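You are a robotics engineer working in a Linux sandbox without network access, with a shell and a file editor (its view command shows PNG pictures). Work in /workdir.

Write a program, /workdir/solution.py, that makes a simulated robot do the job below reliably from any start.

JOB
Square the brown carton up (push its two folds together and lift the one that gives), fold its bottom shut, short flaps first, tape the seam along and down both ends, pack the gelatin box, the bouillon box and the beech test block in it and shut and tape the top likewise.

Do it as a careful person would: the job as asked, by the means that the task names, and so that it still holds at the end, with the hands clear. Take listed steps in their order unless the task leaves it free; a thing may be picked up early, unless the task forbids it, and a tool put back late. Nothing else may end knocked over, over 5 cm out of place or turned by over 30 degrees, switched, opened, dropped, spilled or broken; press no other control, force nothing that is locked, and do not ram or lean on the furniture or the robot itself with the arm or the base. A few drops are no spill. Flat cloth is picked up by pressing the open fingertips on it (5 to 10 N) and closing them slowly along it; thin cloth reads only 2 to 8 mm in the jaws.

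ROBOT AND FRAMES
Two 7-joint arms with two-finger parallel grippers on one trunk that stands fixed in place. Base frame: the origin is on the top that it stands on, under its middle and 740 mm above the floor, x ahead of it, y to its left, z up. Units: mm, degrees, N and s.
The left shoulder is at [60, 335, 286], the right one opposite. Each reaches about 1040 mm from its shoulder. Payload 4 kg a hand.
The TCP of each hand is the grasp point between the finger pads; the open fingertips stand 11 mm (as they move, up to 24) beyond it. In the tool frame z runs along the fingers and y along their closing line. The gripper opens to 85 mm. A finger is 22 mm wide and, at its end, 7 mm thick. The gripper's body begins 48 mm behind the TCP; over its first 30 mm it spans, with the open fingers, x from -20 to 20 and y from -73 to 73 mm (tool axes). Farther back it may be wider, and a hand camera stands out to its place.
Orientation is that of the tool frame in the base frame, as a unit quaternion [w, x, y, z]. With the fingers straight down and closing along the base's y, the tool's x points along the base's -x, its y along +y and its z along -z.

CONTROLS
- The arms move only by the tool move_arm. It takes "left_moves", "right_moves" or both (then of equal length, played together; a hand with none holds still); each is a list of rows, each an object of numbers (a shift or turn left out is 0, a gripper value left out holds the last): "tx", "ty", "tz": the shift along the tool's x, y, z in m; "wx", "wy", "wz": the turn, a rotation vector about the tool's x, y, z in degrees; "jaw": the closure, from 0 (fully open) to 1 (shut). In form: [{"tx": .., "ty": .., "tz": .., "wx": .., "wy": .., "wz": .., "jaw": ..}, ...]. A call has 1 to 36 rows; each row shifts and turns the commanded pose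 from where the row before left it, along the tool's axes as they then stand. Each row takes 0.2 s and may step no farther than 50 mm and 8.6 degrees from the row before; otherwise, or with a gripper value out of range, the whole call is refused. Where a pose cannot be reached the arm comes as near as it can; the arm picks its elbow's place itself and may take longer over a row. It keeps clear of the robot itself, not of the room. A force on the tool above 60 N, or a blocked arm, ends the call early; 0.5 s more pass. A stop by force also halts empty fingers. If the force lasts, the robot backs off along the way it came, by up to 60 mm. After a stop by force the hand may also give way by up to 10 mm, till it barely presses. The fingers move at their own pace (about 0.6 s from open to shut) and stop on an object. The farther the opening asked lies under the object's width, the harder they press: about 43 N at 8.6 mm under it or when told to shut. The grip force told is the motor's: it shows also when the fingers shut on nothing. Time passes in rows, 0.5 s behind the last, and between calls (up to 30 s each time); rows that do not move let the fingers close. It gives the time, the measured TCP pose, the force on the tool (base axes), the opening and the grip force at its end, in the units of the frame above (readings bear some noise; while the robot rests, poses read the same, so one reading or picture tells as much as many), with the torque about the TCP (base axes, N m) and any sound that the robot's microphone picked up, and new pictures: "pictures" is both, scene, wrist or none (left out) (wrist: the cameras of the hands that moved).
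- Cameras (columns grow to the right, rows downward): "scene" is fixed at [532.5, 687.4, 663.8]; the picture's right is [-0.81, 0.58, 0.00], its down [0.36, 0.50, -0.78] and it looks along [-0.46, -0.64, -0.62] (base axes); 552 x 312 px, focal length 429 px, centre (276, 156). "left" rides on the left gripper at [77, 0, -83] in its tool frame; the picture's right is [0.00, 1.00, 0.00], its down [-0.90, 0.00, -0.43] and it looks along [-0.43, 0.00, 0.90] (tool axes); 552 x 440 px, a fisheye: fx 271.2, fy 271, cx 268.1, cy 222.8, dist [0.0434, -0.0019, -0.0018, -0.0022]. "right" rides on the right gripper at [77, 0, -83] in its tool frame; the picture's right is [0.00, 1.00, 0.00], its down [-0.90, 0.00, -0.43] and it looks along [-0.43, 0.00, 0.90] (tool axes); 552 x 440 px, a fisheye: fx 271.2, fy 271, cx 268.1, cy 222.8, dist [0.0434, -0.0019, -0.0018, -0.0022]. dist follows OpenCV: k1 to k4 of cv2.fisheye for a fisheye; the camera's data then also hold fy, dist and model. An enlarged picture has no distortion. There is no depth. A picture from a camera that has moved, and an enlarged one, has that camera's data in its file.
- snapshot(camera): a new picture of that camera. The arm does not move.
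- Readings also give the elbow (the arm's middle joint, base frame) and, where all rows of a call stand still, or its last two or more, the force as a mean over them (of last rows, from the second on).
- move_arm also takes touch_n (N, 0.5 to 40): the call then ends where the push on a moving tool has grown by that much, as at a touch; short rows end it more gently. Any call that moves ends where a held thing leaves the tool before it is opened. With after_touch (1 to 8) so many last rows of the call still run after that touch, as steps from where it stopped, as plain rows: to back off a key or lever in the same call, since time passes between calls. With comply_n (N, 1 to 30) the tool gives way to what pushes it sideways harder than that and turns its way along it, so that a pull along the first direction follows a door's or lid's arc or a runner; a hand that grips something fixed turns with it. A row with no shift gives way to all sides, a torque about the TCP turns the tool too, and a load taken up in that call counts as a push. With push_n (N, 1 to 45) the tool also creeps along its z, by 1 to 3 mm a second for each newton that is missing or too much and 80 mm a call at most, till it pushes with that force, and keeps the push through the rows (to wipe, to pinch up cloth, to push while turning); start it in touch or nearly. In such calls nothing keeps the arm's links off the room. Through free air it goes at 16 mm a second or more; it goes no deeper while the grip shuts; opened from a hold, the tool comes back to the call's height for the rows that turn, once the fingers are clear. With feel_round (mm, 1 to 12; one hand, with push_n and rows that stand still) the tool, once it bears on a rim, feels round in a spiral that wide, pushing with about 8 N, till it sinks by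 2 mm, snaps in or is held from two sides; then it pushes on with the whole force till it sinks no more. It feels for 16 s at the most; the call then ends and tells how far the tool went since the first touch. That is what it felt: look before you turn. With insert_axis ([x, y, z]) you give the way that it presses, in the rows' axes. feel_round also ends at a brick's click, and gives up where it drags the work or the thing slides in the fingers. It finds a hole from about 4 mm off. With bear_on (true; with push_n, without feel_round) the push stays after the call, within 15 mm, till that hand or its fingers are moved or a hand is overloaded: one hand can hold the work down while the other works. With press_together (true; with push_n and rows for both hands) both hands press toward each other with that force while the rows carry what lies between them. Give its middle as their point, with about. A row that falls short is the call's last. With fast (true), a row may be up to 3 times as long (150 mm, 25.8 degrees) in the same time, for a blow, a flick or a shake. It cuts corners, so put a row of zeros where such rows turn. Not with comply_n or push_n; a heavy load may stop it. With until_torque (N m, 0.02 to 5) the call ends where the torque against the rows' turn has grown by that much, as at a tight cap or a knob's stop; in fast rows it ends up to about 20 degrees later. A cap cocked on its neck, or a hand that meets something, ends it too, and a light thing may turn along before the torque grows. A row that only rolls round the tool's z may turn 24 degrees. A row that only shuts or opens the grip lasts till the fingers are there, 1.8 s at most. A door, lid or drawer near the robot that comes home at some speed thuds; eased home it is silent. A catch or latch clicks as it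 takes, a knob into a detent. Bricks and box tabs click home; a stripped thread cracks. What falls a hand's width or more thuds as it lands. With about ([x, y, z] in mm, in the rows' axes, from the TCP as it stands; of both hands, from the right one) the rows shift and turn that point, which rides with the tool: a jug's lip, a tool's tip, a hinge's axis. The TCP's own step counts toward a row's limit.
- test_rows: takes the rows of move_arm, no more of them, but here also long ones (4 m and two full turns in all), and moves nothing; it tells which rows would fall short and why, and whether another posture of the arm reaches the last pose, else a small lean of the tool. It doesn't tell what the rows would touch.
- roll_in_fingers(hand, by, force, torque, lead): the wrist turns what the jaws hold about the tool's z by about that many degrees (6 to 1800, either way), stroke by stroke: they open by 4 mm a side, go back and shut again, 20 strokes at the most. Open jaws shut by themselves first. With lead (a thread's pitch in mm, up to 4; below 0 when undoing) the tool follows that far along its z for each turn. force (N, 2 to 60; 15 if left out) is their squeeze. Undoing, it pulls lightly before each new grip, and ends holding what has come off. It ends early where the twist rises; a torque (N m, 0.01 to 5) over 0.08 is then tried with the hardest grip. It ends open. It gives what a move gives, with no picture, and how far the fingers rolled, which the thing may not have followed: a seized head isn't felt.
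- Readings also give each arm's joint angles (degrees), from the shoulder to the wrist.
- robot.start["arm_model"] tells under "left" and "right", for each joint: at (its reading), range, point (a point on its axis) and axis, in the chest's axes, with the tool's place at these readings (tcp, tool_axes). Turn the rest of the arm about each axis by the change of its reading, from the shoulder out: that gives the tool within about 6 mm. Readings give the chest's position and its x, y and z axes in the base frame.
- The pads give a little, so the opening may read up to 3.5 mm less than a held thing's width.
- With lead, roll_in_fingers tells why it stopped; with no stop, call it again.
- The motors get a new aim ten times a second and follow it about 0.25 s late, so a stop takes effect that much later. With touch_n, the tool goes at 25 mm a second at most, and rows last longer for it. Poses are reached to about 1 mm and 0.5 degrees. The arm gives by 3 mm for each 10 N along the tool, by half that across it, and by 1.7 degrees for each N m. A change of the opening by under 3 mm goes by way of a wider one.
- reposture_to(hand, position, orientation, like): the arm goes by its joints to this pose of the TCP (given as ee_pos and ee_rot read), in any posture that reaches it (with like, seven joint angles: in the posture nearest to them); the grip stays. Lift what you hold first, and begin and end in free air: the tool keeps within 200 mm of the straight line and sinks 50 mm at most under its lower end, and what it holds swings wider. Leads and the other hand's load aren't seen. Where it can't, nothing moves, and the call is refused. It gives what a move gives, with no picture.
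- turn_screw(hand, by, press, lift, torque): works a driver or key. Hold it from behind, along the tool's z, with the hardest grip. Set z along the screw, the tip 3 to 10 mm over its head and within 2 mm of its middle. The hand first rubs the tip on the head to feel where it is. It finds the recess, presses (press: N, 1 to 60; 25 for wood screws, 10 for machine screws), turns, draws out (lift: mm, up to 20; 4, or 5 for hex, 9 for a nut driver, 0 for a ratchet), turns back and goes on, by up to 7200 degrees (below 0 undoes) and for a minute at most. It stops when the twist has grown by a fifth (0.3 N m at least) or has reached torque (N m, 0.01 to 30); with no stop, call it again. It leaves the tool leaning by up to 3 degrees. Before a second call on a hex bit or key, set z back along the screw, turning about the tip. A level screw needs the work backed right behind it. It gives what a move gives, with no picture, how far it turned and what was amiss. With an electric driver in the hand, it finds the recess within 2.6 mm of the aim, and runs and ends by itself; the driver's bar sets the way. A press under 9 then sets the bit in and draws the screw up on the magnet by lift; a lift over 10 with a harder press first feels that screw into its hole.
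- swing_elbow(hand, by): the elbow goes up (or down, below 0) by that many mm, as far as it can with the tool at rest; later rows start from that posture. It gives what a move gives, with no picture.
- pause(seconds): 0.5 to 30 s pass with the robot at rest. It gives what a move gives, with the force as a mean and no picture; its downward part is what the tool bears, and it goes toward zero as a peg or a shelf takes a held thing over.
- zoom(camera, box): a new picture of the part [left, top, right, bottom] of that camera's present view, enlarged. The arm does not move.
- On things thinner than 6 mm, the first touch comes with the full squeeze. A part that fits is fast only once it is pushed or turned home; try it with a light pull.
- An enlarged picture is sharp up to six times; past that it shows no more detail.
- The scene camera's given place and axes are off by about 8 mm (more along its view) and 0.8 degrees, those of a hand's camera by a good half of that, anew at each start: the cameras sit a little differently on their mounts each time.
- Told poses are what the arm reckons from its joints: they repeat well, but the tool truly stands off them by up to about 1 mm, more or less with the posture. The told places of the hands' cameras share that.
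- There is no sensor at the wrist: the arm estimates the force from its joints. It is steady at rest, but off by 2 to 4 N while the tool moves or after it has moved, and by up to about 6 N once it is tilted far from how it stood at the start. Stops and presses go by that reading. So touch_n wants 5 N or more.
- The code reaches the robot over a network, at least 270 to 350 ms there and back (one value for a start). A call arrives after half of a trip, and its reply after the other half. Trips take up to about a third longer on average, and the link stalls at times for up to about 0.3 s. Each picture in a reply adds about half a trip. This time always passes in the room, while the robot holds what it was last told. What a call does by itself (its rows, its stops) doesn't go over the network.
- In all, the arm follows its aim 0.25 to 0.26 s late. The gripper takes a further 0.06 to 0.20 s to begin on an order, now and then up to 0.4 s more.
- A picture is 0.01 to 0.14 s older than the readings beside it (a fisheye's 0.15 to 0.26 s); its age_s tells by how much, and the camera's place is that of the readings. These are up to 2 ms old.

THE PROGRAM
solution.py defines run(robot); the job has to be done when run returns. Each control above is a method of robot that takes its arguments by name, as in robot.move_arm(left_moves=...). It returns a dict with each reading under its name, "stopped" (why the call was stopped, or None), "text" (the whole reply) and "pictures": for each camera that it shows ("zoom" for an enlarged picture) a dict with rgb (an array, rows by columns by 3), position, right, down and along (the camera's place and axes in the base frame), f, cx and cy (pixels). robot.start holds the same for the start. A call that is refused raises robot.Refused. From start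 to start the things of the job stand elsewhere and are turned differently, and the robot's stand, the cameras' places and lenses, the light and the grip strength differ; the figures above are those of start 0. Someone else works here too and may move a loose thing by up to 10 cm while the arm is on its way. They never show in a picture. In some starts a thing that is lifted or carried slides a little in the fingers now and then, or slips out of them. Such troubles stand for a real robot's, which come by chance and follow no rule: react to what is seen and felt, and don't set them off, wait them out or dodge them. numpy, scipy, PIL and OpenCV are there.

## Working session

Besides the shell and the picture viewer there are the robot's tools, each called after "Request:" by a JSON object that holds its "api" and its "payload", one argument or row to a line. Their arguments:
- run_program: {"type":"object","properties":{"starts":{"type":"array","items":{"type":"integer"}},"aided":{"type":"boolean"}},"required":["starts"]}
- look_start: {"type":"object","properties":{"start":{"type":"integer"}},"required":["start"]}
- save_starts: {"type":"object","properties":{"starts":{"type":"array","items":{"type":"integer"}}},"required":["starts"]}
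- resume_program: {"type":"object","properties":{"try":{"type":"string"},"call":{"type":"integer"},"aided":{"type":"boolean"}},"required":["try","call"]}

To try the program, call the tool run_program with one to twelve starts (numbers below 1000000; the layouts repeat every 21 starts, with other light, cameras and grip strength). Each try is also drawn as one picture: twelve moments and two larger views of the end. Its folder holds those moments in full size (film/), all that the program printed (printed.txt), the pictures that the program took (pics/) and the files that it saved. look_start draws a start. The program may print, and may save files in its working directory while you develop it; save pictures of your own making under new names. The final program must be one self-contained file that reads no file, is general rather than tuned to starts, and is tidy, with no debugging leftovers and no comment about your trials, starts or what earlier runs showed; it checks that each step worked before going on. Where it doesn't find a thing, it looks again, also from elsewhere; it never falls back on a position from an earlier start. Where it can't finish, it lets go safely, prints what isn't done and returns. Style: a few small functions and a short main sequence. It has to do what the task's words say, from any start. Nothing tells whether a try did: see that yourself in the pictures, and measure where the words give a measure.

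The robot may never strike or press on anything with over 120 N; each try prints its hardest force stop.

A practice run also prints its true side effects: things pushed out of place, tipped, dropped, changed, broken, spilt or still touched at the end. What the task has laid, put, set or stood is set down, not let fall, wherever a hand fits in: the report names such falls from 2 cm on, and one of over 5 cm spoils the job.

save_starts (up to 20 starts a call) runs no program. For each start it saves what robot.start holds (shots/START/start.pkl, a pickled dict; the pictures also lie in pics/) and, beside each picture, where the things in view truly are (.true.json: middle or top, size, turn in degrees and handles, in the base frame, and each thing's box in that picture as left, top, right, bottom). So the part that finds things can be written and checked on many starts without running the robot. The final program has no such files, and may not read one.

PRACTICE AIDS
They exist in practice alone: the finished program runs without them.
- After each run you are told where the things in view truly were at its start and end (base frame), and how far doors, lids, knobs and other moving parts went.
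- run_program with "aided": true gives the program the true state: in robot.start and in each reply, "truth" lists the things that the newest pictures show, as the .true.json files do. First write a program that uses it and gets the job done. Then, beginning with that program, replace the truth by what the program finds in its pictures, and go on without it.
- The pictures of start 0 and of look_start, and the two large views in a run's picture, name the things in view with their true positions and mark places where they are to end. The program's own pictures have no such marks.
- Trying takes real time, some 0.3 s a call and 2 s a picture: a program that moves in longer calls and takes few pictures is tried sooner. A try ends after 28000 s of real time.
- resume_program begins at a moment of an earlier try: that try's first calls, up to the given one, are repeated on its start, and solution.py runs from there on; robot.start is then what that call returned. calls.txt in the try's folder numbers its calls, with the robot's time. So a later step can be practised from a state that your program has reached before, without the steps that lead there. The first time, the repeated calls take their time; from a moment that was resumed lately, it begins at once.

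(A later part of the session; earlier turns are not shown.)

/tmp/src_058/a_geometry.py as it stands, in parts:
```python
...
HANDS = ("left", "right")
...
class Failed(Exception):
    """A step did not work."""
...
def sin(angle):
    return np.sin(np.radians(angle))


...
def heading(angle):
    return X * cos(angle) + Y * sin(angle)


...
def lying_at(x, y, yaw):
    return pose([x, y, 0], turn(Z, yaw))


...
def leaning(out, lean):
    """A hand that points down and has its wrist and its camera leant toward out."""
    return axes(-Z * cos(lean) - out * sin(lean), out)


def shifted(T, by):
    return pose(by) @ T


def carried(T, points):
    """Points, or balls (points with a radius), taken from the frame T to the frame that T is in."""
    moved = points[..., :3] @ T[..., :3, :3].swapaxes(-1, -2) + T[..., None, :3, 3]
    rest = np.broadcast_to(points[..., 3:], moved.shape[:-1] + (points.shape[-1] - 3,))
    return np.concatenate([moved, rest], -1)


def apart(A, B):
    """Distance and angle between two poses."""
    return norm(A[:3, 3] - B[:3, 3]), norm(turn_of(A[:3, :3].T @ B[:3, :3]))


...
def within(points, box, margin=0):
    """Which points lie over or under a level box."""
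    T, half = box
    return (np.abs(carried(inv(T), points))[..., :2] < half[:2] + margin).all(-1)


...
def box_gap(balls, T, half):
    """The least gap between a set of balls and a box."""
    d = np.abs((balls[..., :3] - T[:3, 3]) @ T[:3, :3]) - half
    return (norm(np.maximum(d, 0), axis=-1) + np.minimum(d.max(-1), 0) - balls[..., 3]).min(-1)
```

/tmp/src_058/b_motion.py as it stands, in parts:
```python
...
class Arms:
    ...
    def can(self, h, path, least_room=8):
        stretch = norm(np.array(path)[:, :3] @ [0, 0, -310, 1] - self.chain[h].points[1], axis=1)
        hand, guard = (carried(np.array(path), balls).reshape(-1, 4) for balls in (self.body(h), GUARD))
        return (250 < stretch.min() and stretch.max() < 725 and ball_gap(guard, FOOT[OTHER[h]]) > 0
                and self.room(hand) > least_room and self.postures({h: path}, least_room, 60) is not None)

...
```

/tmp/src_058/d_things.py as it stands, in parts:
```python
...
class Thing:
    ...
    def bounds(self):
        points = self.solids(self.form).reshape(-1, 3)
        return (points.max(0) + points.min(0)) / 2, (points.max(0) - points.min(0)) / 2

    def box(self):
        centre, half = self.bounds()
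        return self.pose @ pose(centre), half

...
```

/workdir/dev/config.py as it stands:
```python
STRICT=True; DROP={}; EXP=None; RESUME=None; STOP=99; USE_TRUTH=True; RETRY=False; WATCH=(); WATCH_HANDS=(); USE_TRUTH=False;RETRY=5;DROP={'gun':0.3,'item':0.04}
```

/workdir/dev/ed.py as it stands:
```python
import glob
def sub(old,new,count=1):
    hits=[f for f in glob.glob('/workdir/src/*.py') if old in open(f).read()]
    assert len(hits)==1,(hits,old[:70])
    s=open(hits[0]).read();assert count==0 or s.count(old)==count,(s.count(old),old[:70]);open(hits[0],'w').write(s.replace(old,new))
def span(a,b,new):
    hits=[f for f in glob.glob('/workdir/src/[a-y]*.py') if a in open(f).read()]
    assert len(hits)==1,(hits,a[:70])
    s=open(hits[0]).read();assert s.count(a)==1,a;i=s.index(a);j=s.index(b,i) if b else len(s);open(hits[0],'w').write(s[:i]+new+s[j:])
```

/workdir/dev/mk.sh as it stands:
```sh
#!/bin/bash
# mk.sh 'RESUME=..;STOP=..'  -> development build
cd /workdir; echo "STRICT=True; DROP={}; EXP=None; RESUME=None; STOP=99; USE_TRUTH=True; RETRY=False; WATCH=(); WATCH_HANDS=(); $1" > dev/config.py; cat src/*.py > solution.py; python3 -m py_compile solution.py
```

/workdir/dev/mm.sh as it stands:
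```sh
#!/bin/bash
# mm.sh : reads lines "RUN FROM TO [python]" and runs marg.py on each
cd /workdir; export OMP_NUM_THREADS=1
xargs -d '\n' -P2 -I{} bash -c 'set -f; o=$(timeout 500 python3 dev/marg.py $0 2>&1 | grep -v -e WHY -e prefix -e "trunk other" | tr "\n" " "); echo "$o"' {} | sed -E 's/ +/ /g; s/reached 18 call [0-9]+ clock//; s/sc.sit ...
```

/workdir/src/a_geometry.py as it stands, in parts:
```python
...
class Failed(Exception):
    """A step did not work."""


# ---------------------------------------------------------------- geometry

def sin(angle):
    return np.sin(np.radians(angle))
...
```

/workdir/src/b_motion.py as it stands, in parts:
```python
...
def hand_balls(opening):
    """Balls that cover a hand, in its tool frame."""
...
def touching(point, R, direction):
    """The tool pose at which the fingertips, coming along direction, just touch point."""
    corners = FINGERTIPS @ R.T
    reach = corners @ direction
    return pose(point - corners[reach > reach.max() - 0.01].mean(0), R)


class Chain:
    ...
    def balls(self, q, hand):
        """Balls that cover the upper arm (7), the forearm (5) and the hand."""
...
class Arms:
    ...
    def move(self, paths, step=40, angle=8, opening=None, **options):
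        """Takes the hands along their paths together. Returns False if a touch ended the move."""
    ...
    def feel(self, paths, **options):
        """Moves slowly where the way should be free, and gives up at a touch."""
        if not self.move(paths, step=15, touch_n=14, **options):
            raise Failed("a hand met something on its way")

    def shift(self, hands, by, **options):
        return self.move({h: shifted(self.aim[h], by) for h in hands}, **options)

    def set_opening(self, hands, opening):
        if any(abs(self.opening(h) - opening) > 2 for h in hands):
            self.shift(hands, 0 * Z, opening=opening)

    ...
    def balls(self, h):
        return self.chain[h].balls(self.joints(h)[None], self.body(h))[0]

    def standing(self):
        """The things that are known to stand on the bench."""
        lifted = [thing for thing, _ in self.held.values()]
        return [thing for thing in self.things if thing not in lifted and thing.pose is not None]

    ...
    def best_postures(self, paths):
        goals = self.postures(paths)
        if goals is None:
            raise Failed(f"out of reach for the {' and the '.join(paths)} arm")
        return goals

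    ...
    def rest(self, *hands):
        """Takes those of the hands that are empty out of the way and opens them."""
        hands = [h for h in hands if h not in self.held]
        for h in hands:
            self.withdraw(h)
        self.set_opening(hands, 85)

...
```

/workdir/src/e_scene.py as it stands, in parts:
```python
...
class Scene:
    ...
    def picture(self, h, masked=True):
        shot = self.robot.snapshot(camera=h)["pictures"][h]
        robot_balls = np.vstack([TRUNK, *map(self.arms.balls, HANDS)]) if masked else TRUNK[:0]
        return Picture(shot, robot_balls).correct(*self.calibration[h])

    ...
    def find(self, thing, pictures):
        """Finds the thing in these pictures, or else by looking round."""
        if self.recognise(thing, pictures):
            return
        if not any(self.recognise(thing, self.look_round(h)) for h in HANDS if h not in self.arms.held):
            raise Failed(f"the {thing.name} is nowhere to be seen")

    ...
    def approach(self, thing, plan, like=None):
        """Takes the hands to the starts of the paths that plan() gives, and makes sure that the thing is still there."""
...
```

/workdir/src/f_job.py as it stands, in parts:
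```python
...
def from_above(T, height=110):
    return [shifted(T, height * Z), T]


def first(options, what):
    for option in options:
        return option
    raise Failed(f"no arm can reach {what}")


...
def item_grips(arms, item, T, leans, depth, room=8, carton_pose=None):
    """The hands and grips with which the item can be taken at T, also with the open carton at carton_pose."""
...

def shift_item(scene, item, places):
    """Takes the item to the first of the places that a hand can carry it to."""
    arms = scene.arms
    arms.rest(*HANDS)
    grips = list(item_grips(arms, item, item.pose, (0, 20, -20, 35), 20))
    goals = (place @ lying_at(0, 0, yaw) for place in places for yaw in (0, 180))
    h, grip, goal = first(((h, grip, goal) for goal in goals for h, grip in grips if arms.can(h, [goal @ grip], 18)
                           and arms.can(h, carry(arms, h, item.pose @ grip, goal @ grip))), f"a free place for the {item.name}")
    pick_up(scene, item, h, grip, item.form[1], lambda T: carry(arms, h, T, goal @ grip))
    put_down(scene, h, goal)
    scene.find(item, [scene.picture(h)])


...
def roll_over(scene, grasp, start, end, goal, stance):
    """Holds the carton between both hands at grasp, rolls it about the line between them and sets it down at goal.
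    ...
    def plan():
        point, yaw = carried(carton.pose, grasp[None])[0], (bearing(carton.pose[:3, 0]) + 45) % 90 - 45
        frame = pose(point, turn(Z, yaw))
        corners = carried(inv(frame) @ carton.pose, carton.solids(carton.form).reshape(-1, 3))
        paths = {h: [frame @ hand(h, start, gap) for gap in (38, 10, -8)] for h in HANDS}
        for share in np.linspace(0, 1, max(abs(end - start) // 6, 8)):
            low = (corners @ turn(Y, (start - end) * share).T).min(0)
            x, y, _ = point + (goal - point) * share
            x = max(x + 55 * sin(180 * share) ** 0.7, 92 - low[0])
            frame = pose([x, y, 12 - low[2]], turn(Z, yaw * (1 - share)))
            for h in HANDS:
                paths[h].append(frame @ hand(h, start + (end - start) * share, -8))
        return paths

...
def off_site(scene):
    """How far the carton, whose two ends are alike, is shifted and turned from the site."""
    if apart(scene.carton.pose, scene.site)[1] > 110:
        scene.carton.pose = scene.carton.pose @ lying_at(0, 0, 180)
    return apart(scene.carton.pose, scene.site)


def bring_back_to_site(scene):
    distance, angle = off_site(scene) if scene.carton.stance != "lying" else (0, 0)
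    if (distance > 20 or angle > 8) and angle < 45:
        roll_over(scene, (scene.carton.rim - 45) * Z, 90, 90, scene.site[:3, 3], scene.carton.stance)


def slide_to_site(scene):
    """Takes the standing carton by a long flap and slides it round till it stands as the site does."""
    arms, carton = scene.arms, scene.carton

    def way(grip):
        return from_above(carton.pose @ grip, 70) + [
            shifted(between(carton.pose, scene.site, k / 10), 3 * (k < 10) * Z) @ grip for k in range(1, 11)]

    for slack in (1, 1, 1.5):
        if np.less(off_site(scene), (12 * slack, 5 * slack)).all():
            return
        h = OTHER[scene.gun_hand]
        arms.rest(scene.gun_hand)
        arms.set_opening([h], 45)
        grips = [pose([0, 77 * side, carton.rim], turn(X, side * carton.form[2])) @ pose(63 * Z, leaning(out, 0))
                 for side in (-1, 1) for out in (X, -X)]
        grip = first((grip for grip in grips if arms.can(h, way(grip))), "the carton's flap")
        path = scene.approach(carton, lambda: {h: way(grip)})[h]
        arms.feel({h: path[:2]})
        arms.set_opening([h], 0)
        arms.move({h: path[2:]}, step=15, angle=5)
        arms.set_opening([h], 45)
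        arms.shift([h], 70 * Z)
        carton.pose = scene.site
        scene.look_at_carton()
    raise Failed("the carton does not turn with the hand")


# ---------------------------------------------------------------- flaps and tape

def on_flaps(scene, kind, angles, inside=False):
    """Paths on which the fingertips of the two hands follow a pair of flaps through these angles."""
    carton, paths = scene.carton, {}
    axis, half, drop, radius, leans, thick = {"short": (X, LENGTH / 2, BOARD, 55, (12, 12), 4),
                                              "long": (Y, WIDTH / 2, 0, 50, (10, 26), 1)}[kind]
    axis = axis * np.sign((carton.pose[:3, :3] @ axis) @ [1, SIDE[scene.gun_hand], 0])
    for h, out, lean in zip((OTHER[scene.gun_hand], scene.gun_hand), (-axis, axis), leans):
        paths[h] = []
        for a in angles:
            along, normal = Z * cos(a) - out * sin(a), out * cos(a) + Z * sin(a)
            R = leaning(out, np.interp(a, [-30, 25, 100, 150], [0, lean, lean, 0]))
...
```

```bash
cd /workdir; python3 - <<'E'
exec(open('dev/ed.py').read())
sub('''    """A step did not work."""
''','''    """A step did not work."""


class OutOfReach(Failed):
    """No way was found to do it, so it was not begun."""
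''')
sub('''raise Failed(f"out of reach for the''','''raise OutOfReach(f"out of reach for the''')
sub('''raise Failed(f"no arm can reach {what}")''','''raise OutOfReach(f"no arm can reach {what}")''')
sub("x = max(x + 55 * sin(180 * share) ** 0.7, 92 - low[0])","x = max(x + 55 * (start != end) * sin(180 * share) ** 0.7, 92 - low[0])")
span("def bring_back_to_site(scene):","def slide_to_site","")
sub('''    raise Failed("the carton does not turn with the hand")
''','''    raise Failed("the carton does not turn with the hand")


def bring_back_to_site(scene):
    """Lifts a standing carton that has strayed back between both hands, or else slides it by an open flap."""
    carton = scene.carton
    if carton.stance == "lying" or np.less(off_site(scene), (22, 8)).all():
        return
    with suppress(OutOfReach):
        if off_site(scene)[1] < 40:
            return roll_over(scene, min(98, carton.rim - 21) * Z, 0, 0, scene.site[:3, 3], carton.stance)
    with suppress(OutOfReach):
        if carton.form[2] < 65:
            slide_to_site(scene)
''')
sub('''def shift_item(scene, item, places):
    """Takes the item to the first of the places that a hand can carry it to."""
    arms = scene.arms
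    arms.rest(*HANDS)
    grips = list(item_grips(arms, item, item.pose, (0, 20, -20, 35), 20))
''','''def draw_out(scene, thing):
    """Slides a thing under the fingertips out of a place where no hand can take it."""
    arms, (centre, half) = scene.arms, thing.bounds()
    boxes = [other.box() for other in arms.standing() if other is not thing]

    def room(balls):
        return min(arms.room(balls), 80, *(box_gap(balls, *box) for box in boxes))

    def gain(by):
        places = [shifted(thing.pose, share * by) for share in (0.3, 0.6, 1)]
        on_bench = within(carried(places[-1], centre[None]), scene.bench, -50).all()
        return sum(room(carried(T, thing.balls())) for T in places) - apart(places[-1], scene.site)[0] / 3 + 500 * on_bench

    def way(R, by):
        T = touching(carried(thing.pose, centre[None])[0] + half[2] * Z, R, -Z)
        return [*from_above(T), shifted(T, by)]

    arms.set_opening(HANDS, 0)
    options = itertools.product(sorted(70 * heading(np.arange(0, 360, 30)[:, None]), key=gain)[:-5:-1], (0, 25, 45), HANDS, range(0, 360, 45))
    options = ((h, leaning(heading(angle), lean), by) for by, lean, h, angle in options)
    h, R, by = first(((h, R, by) for h, R, by in options if room(carried(np.array(way(R, by)), hand_balls(0)).reshape(-1, 4)) > 0
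                      and arms.can(h, way(R, by))), f"the {thing.name}")
    path = scene.approach(thing, lambda: {h: way(R, by)})[h]
    arms.feel({h: shifted(path[1], 15 * Z)})
    arms.move({h: shifted(path[1], -10 * Z)}, step=3, touch_n=6)
    arms.shift([h], by, step=8)
    arms.shift([h], 110 * Z)
    thing.pose = shifted(thing.pose, by)
    scene.find(thing, [scene.picture(h)])
    arms.rest(*HANDS)


def shift_item(scene, item, places):
    """Takes the item to the first of the places that a hand can carry it to."""
    arms = scene.arms
    arms.rest(*HANDS)
    for _ in range(3):
        if grips := list(item_grips(arms, item, item.pose, (0, 20, -20, 35), 20)):
            break
        draw_out(scene, item)
''')
E
cat dev/dry2.py; dev/mk.sh ''; cat > /tmp/l <<'E'
058_start49 1 4 sc.items[0].pose=lying_at(112.5,-49,-146.5)
058_start31 1 4
058_start48 10 11 sc.carton.pose=lying_at(274,-87,-23);sc.step=10;bring_back_to_site(sc)
058_start56 10 11 sc.carton.pose=lying_at(205,49,-142);sc.step=10;bring_back_to_site(sc)
058_start44 10 11 sc.carton.pose=lying_at(231,53,-108);sc.step=10;bring_back_to_site(sc)
058_start29 10 11 sc.carton.pose=lying_at(269,-91,-17);sc.step=10;bring_back_to_site(sc)
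E
time dev/mm.sh < /tmp/l
```

```text
"""python3 dev/dry2.py RUNGLOB STEP [STOP]  |  python3 dev/dry2.py survey START"""
import sys,glob,pickle
for f in sorted(glob.glob('/workdir/src/*.py')): exec(compile(open(f).read(),f,'exec'))
class Dry:
    class Refused(Exception): pass
    def __init__(s,start,reply):
        s.start=start;s.s=dict(reply,text='',stopped=None);s.ch={h:Chain(start['arm_model'][h],np.array(start['chest position'])) for h in HANDS}
    def set(s,h,q,T):
        *v,w=Rotation.from_matrix(T[:3,:3]).as_quat();s.s[h+'_joint angles']=list(q);s.s[h+'_ee_pos']=list(T[:3,3]);s.s[h+'_ee_rot']=[w,*v]
    def move_arm(s,**kw):
        s.s['text']=''
        for h in HANDS:
            rows=kw.get(h+'_moves')
            if not rows: continue
            w,*v=s.s[h+'_ee_rot'];T=pose(s.s[h+'_ee_pos'],Rotation.from_quat([*v,w]).as_matrix());q=np.array([s.s[h+'_joint angles']])
            for r in rows:
                T=T@pose([1000*r.get(k,0) for k in('tx','ty','tz')],Rotation.from_rotvec([r.get(k,0) for k in('wx','wy','wz')],degrees=True).as_matrix())
                q,ok=s.ch[h].solve(T,q,30)
                if not ok[0]: s.s['text']=f'!!!! {h} SHORT'
                bystanders(h,T)
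                if 'jaw' in r:
                    s.s[h+'_grip_width']=round(85*(1-r['jaw']),1);f=sys._getframe()
                    while f:
                        if f.f_code.co_name=='hand_over' and r['jaw']==1: s.s[h+'_grip_width']=22;s.s[h+'_finger_force']=40
                        if f.f_code.co_name=='pick_up' and s.s[h+'_grip_width']<f.f_locals['width']: s.s[h+'_grip_width']=f.f_locals['width'];s.s[h+'_finger_force']=10
                        f=f.f_back
            s.set(h,q[0],T);n=len(rows)
        s.s['clock']+=0.2*n+0.8
        B=[s.ch[h].balls(np.array([s.s[h+'_joint angles']]),hand_balls(s.s[h+'_grip_width']))[0] for h in HANDS]
        g=min(ball_gap(*B),*[ball_gap(b[3:],TRUNK) for b in B])
        if g<10: s.s['text']+=f' !!!! gap {g:.0f}'
        if sys._getframe(3).f_code.co_name=='finish' and sys._getframe(3).f_locals.get('tilt')==2: s.s['text']+=' snap'
        return dict(s.s)
    def reposture_to(s,hand,position,orientation,like):
        s.s['clock']+=1.5+np.abs(np.array(like)-s.s[hand+'_joint angles']).max()/35
        w,*v=orientation;s.set(hand,like,pose(position,Rotation.from_quat([*v,w]).as_matrix()));return dict(s.s)
NEAR={}
def bystanders(h,T):
    f=sys._getframe();L={}
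    while f: L[f.f_code.co_name]=f.f_locals;f=f.f_back
    if 'attempt' not in L: return
    scene=L['attempt']['scene'];mine=[L[k]['thing'] for k in('pick_up','put_down') if k in L]
    sets={'hand':carried(T,scene.arms.body(h))};c=scene.carton
    if 'roll_over' in L and 'paths' in L['roll_over'] and len(L['move']['paths'][h])>5:
        S=c.solids(c.form);P=np.vstack([np.linspace(S[:,i],S[:,j],12).reshape(-1,3) for i,j in((0,4),(3,7),(2,6),(0,2),(4,6))])
        sets['carton']=np.c_[carried(T@inv(L['roll_over']['paths'][h][2])@c.pose,P),np.zeros(len(P))]
    for t in scene.arms.standing():
        if t is not c and t not in mine:
            for k,B in sets.items():
                g=box_gap(B,*t.box());key=(scene.step,k[0]+h[0],t.name[:3])
                if g<NEAR.get(key,15): NEAR[key]=round(g)
def give(s,h): return np.array([0,8*SIDE[h],6.])
Arms.give=give
def is_taped(*a): return True
DevScene.is_packed=lambda s,i,p: s.arms.things.remove(i) or True
def press(self,x,z,tilt,normal): self.arms.move({self.h:self.tool(x,z,tilt)},step=5,angle=3)
Taping.press=press
DevScene.fit=lambda s,t,p,g:(g[0],t.form) if p[0] is None else Scene.fit(s,t,p,g)
_reach=Arms.best_postures
def reach(s,paths):
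    try: return _reach(s,paths)
    except Failed:
      for h,path in paths.items():
        path=subdivided([path],40,10)[0]
        ch=s.chain[h];seeds=np.random.RandomState(1).uniform(ch.low,ch.high,(200,7))*0.8;runs=ch.follow(path,seeds)
        print('WHY',h,'runs',len(runs),'stretch',norm(np.array(path)[:,:3]@[0,0,-310,1]-ch.points[1],axis=1).round()[::max(1,len(path)//10)])
        if not len(runs): print('   prefix',[(k,len(ch.follow(path[:k],seeds))) for k in range(1,len(path)+1,max(1,len(path)//8))])
        else:
            res=[]
            for r in runs:
                B=ch.balls(r,s.body(h));res.append([ball_gap(B[:,3:],TRUNK).min(),ball_gap(B[:,3:],s.balls(OTHER[h])).min(),ball_gap(B[:,11:],B[:,:4]).min(),ball_gap(B[:,12:24],B[:,4:9]).min(),*[box_gap(B[:,1:],*b).min() for b in s.furniture],min(box_gap(B[:,1:12],*b).min() for b in [t.box() for t in s.standing()]),(B[:,:12,2]-B[:,:12,3]).min()])
            print('   trunk other self self2 furn*5 things table',np.round(max(res,key=min)))
      raise
Arms.best_postures=reach
if __name__=='__main__':
  if sys.argv[1]=='survey':
    for k in sys.argv[2:]:
        st=pickle.load(open(f'/workdir/shots/{k}/start.pkl','rb'));spy=Spy(Dry(st,st));arms=Arms(spy);t0=time.time()
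        arms.furniture = [(pose(out * (reach + 1000)), np.array([1000, 1000, height])) for out, reach, height in
                          ((X, 610, 2000), (-X, 90, 2000), (Y, 700, 2000), (-Y, 700, 2000), (X, 380, 280))]
        arms.move({h: shifted(arms.aim[h], (400 - arms.aim[h][2, 3]) * Z) for h in HANDS})
        for h in sorted(HANDS, key=lambda h: SIDE[h] * arms.aim[h][1, 3]):
            arms.rest(OTHER[h])
            for T in survey_views(h): arms.reach(h,[T])
        print(k,spy.n,arms.reply['clock'],time.time()-t0)
  else:
    for d in sorted(glob.glob('/workdir/runs/'+sys.argv[1])):
        k=int(sys.argv[2]);st=pickle.load(open(d+f'/state{k:02d}.pkl','rb'));print(d,end=' ')
        run(Dry(st['start'],st['reply']),(d.split('/')[-1],k),int(sys.argv[3]) if len(sys.argv)>3 else 99)
        print(*[l[:170] for l in open('/tmp/log.txt') if '!!!!' in l][:4],end='')
start49 sc.items[0].pose=lying_at(112.5,-49,-146.5) reached 4 call 88 clock 226  [2bou r0 z142 13s] near1hl-gel:-9 
start31 reached 4 call 82 clock 205  [1gel l20 z140 15s] 2pick.r:r6T@9 2put_.r:r6T@9 
start56 sc.carton.pose=lying_at(205,49,-142);sc.step=10;bring_back_to_site(sc) FAILED 10 tape the bottom TypeError("<lambda>() got an unexpected keyword argument 'rigid'") reached 10 call 212 clock 640  
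start48 sc.carton.pose=lying_at(274,-87,-23);sc.step=10;bring_back_to_site(sc) FAILED 10 tape the bottom TypeError("<lambda>() got an unexpected keyword argument 'rigid'") reached 10 call 226 clock 696  
FAILED 10 tape the bottom TypeError("<lambda>() got an unexpected keyword argument 'rigid'") reached 10 call 212 clock 660  10pick.r:j1r31 
start29 sc.carton.pose=lying_at(269,-91,-17);sc.step=10;bring_back_to_site(sc) FAILED 10 tape the bottom TypeError("<lambda>() got an unexpected keyword argument 'rigid'") reached 10 call 251 clock 761  
real	0m25.349s
user	0m46.888s
sys	0m0.569s
```

```bash
cd /workdir; sed -i 's/DevScene.fit=lambda s,t,p,g:(g\[0\],t.form)/DevScene.fit=lambda s,t,p,g,**k:(g[len(g)\/\/2],t.form)/' dev/dry2.py; cat > /tmp/l <<'E'
058_start49 1 99
058_start44 1 99
058_start56 1 99
058_start58 1 99
E
time dev/mm.sh < /tmp/l
```

```text
start49  1094  [2bou r0 z142 13s] [10tap l45 z436 38s] 14pick.r:r-1T@9 [15bee r0 z265 13s] [17tap l45 z393 34s] near6hr-bee:5 near11cr-bee:-1 
start44  1086  [1gel l20 z140 14s] 6squa.l:j4r22 10pick.r:j1r31 [10tap r58 z561 57s] 17pick.r:j1r31 [17tap r58 z418 39s] 
start56  1044  5push.r:r-2F4@11 6squa.l:j4r22 7roll.r:r5F4@15 [10tap r45 z463 34s] 11roll.r:r-1tap@11 [13gel l0 z271 10s] 15pick.l:r-5T@6 16bend.r:r5F4@23 [17tap r45 z393 32s] 
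start58  1060  [3bee r20 z145 14s] [10tap l45 z400 23s] [13gel l20 z255 15s] [15bee r10 z263 17s] [17tap l45 z326 23s] near7hl-tap:6 
real	2m12.005s
user	3m55.359s
sys	0m1.425s
```

```bash
cd /workdir; rm -rf /tmp/src_059; cp -r src /tmp/src_059; dev/mk.sh "USE_TRUTH=False;RETRY=4;DROP={'gun':0.25,'item':0.03}"
```

```text
(no output)
```

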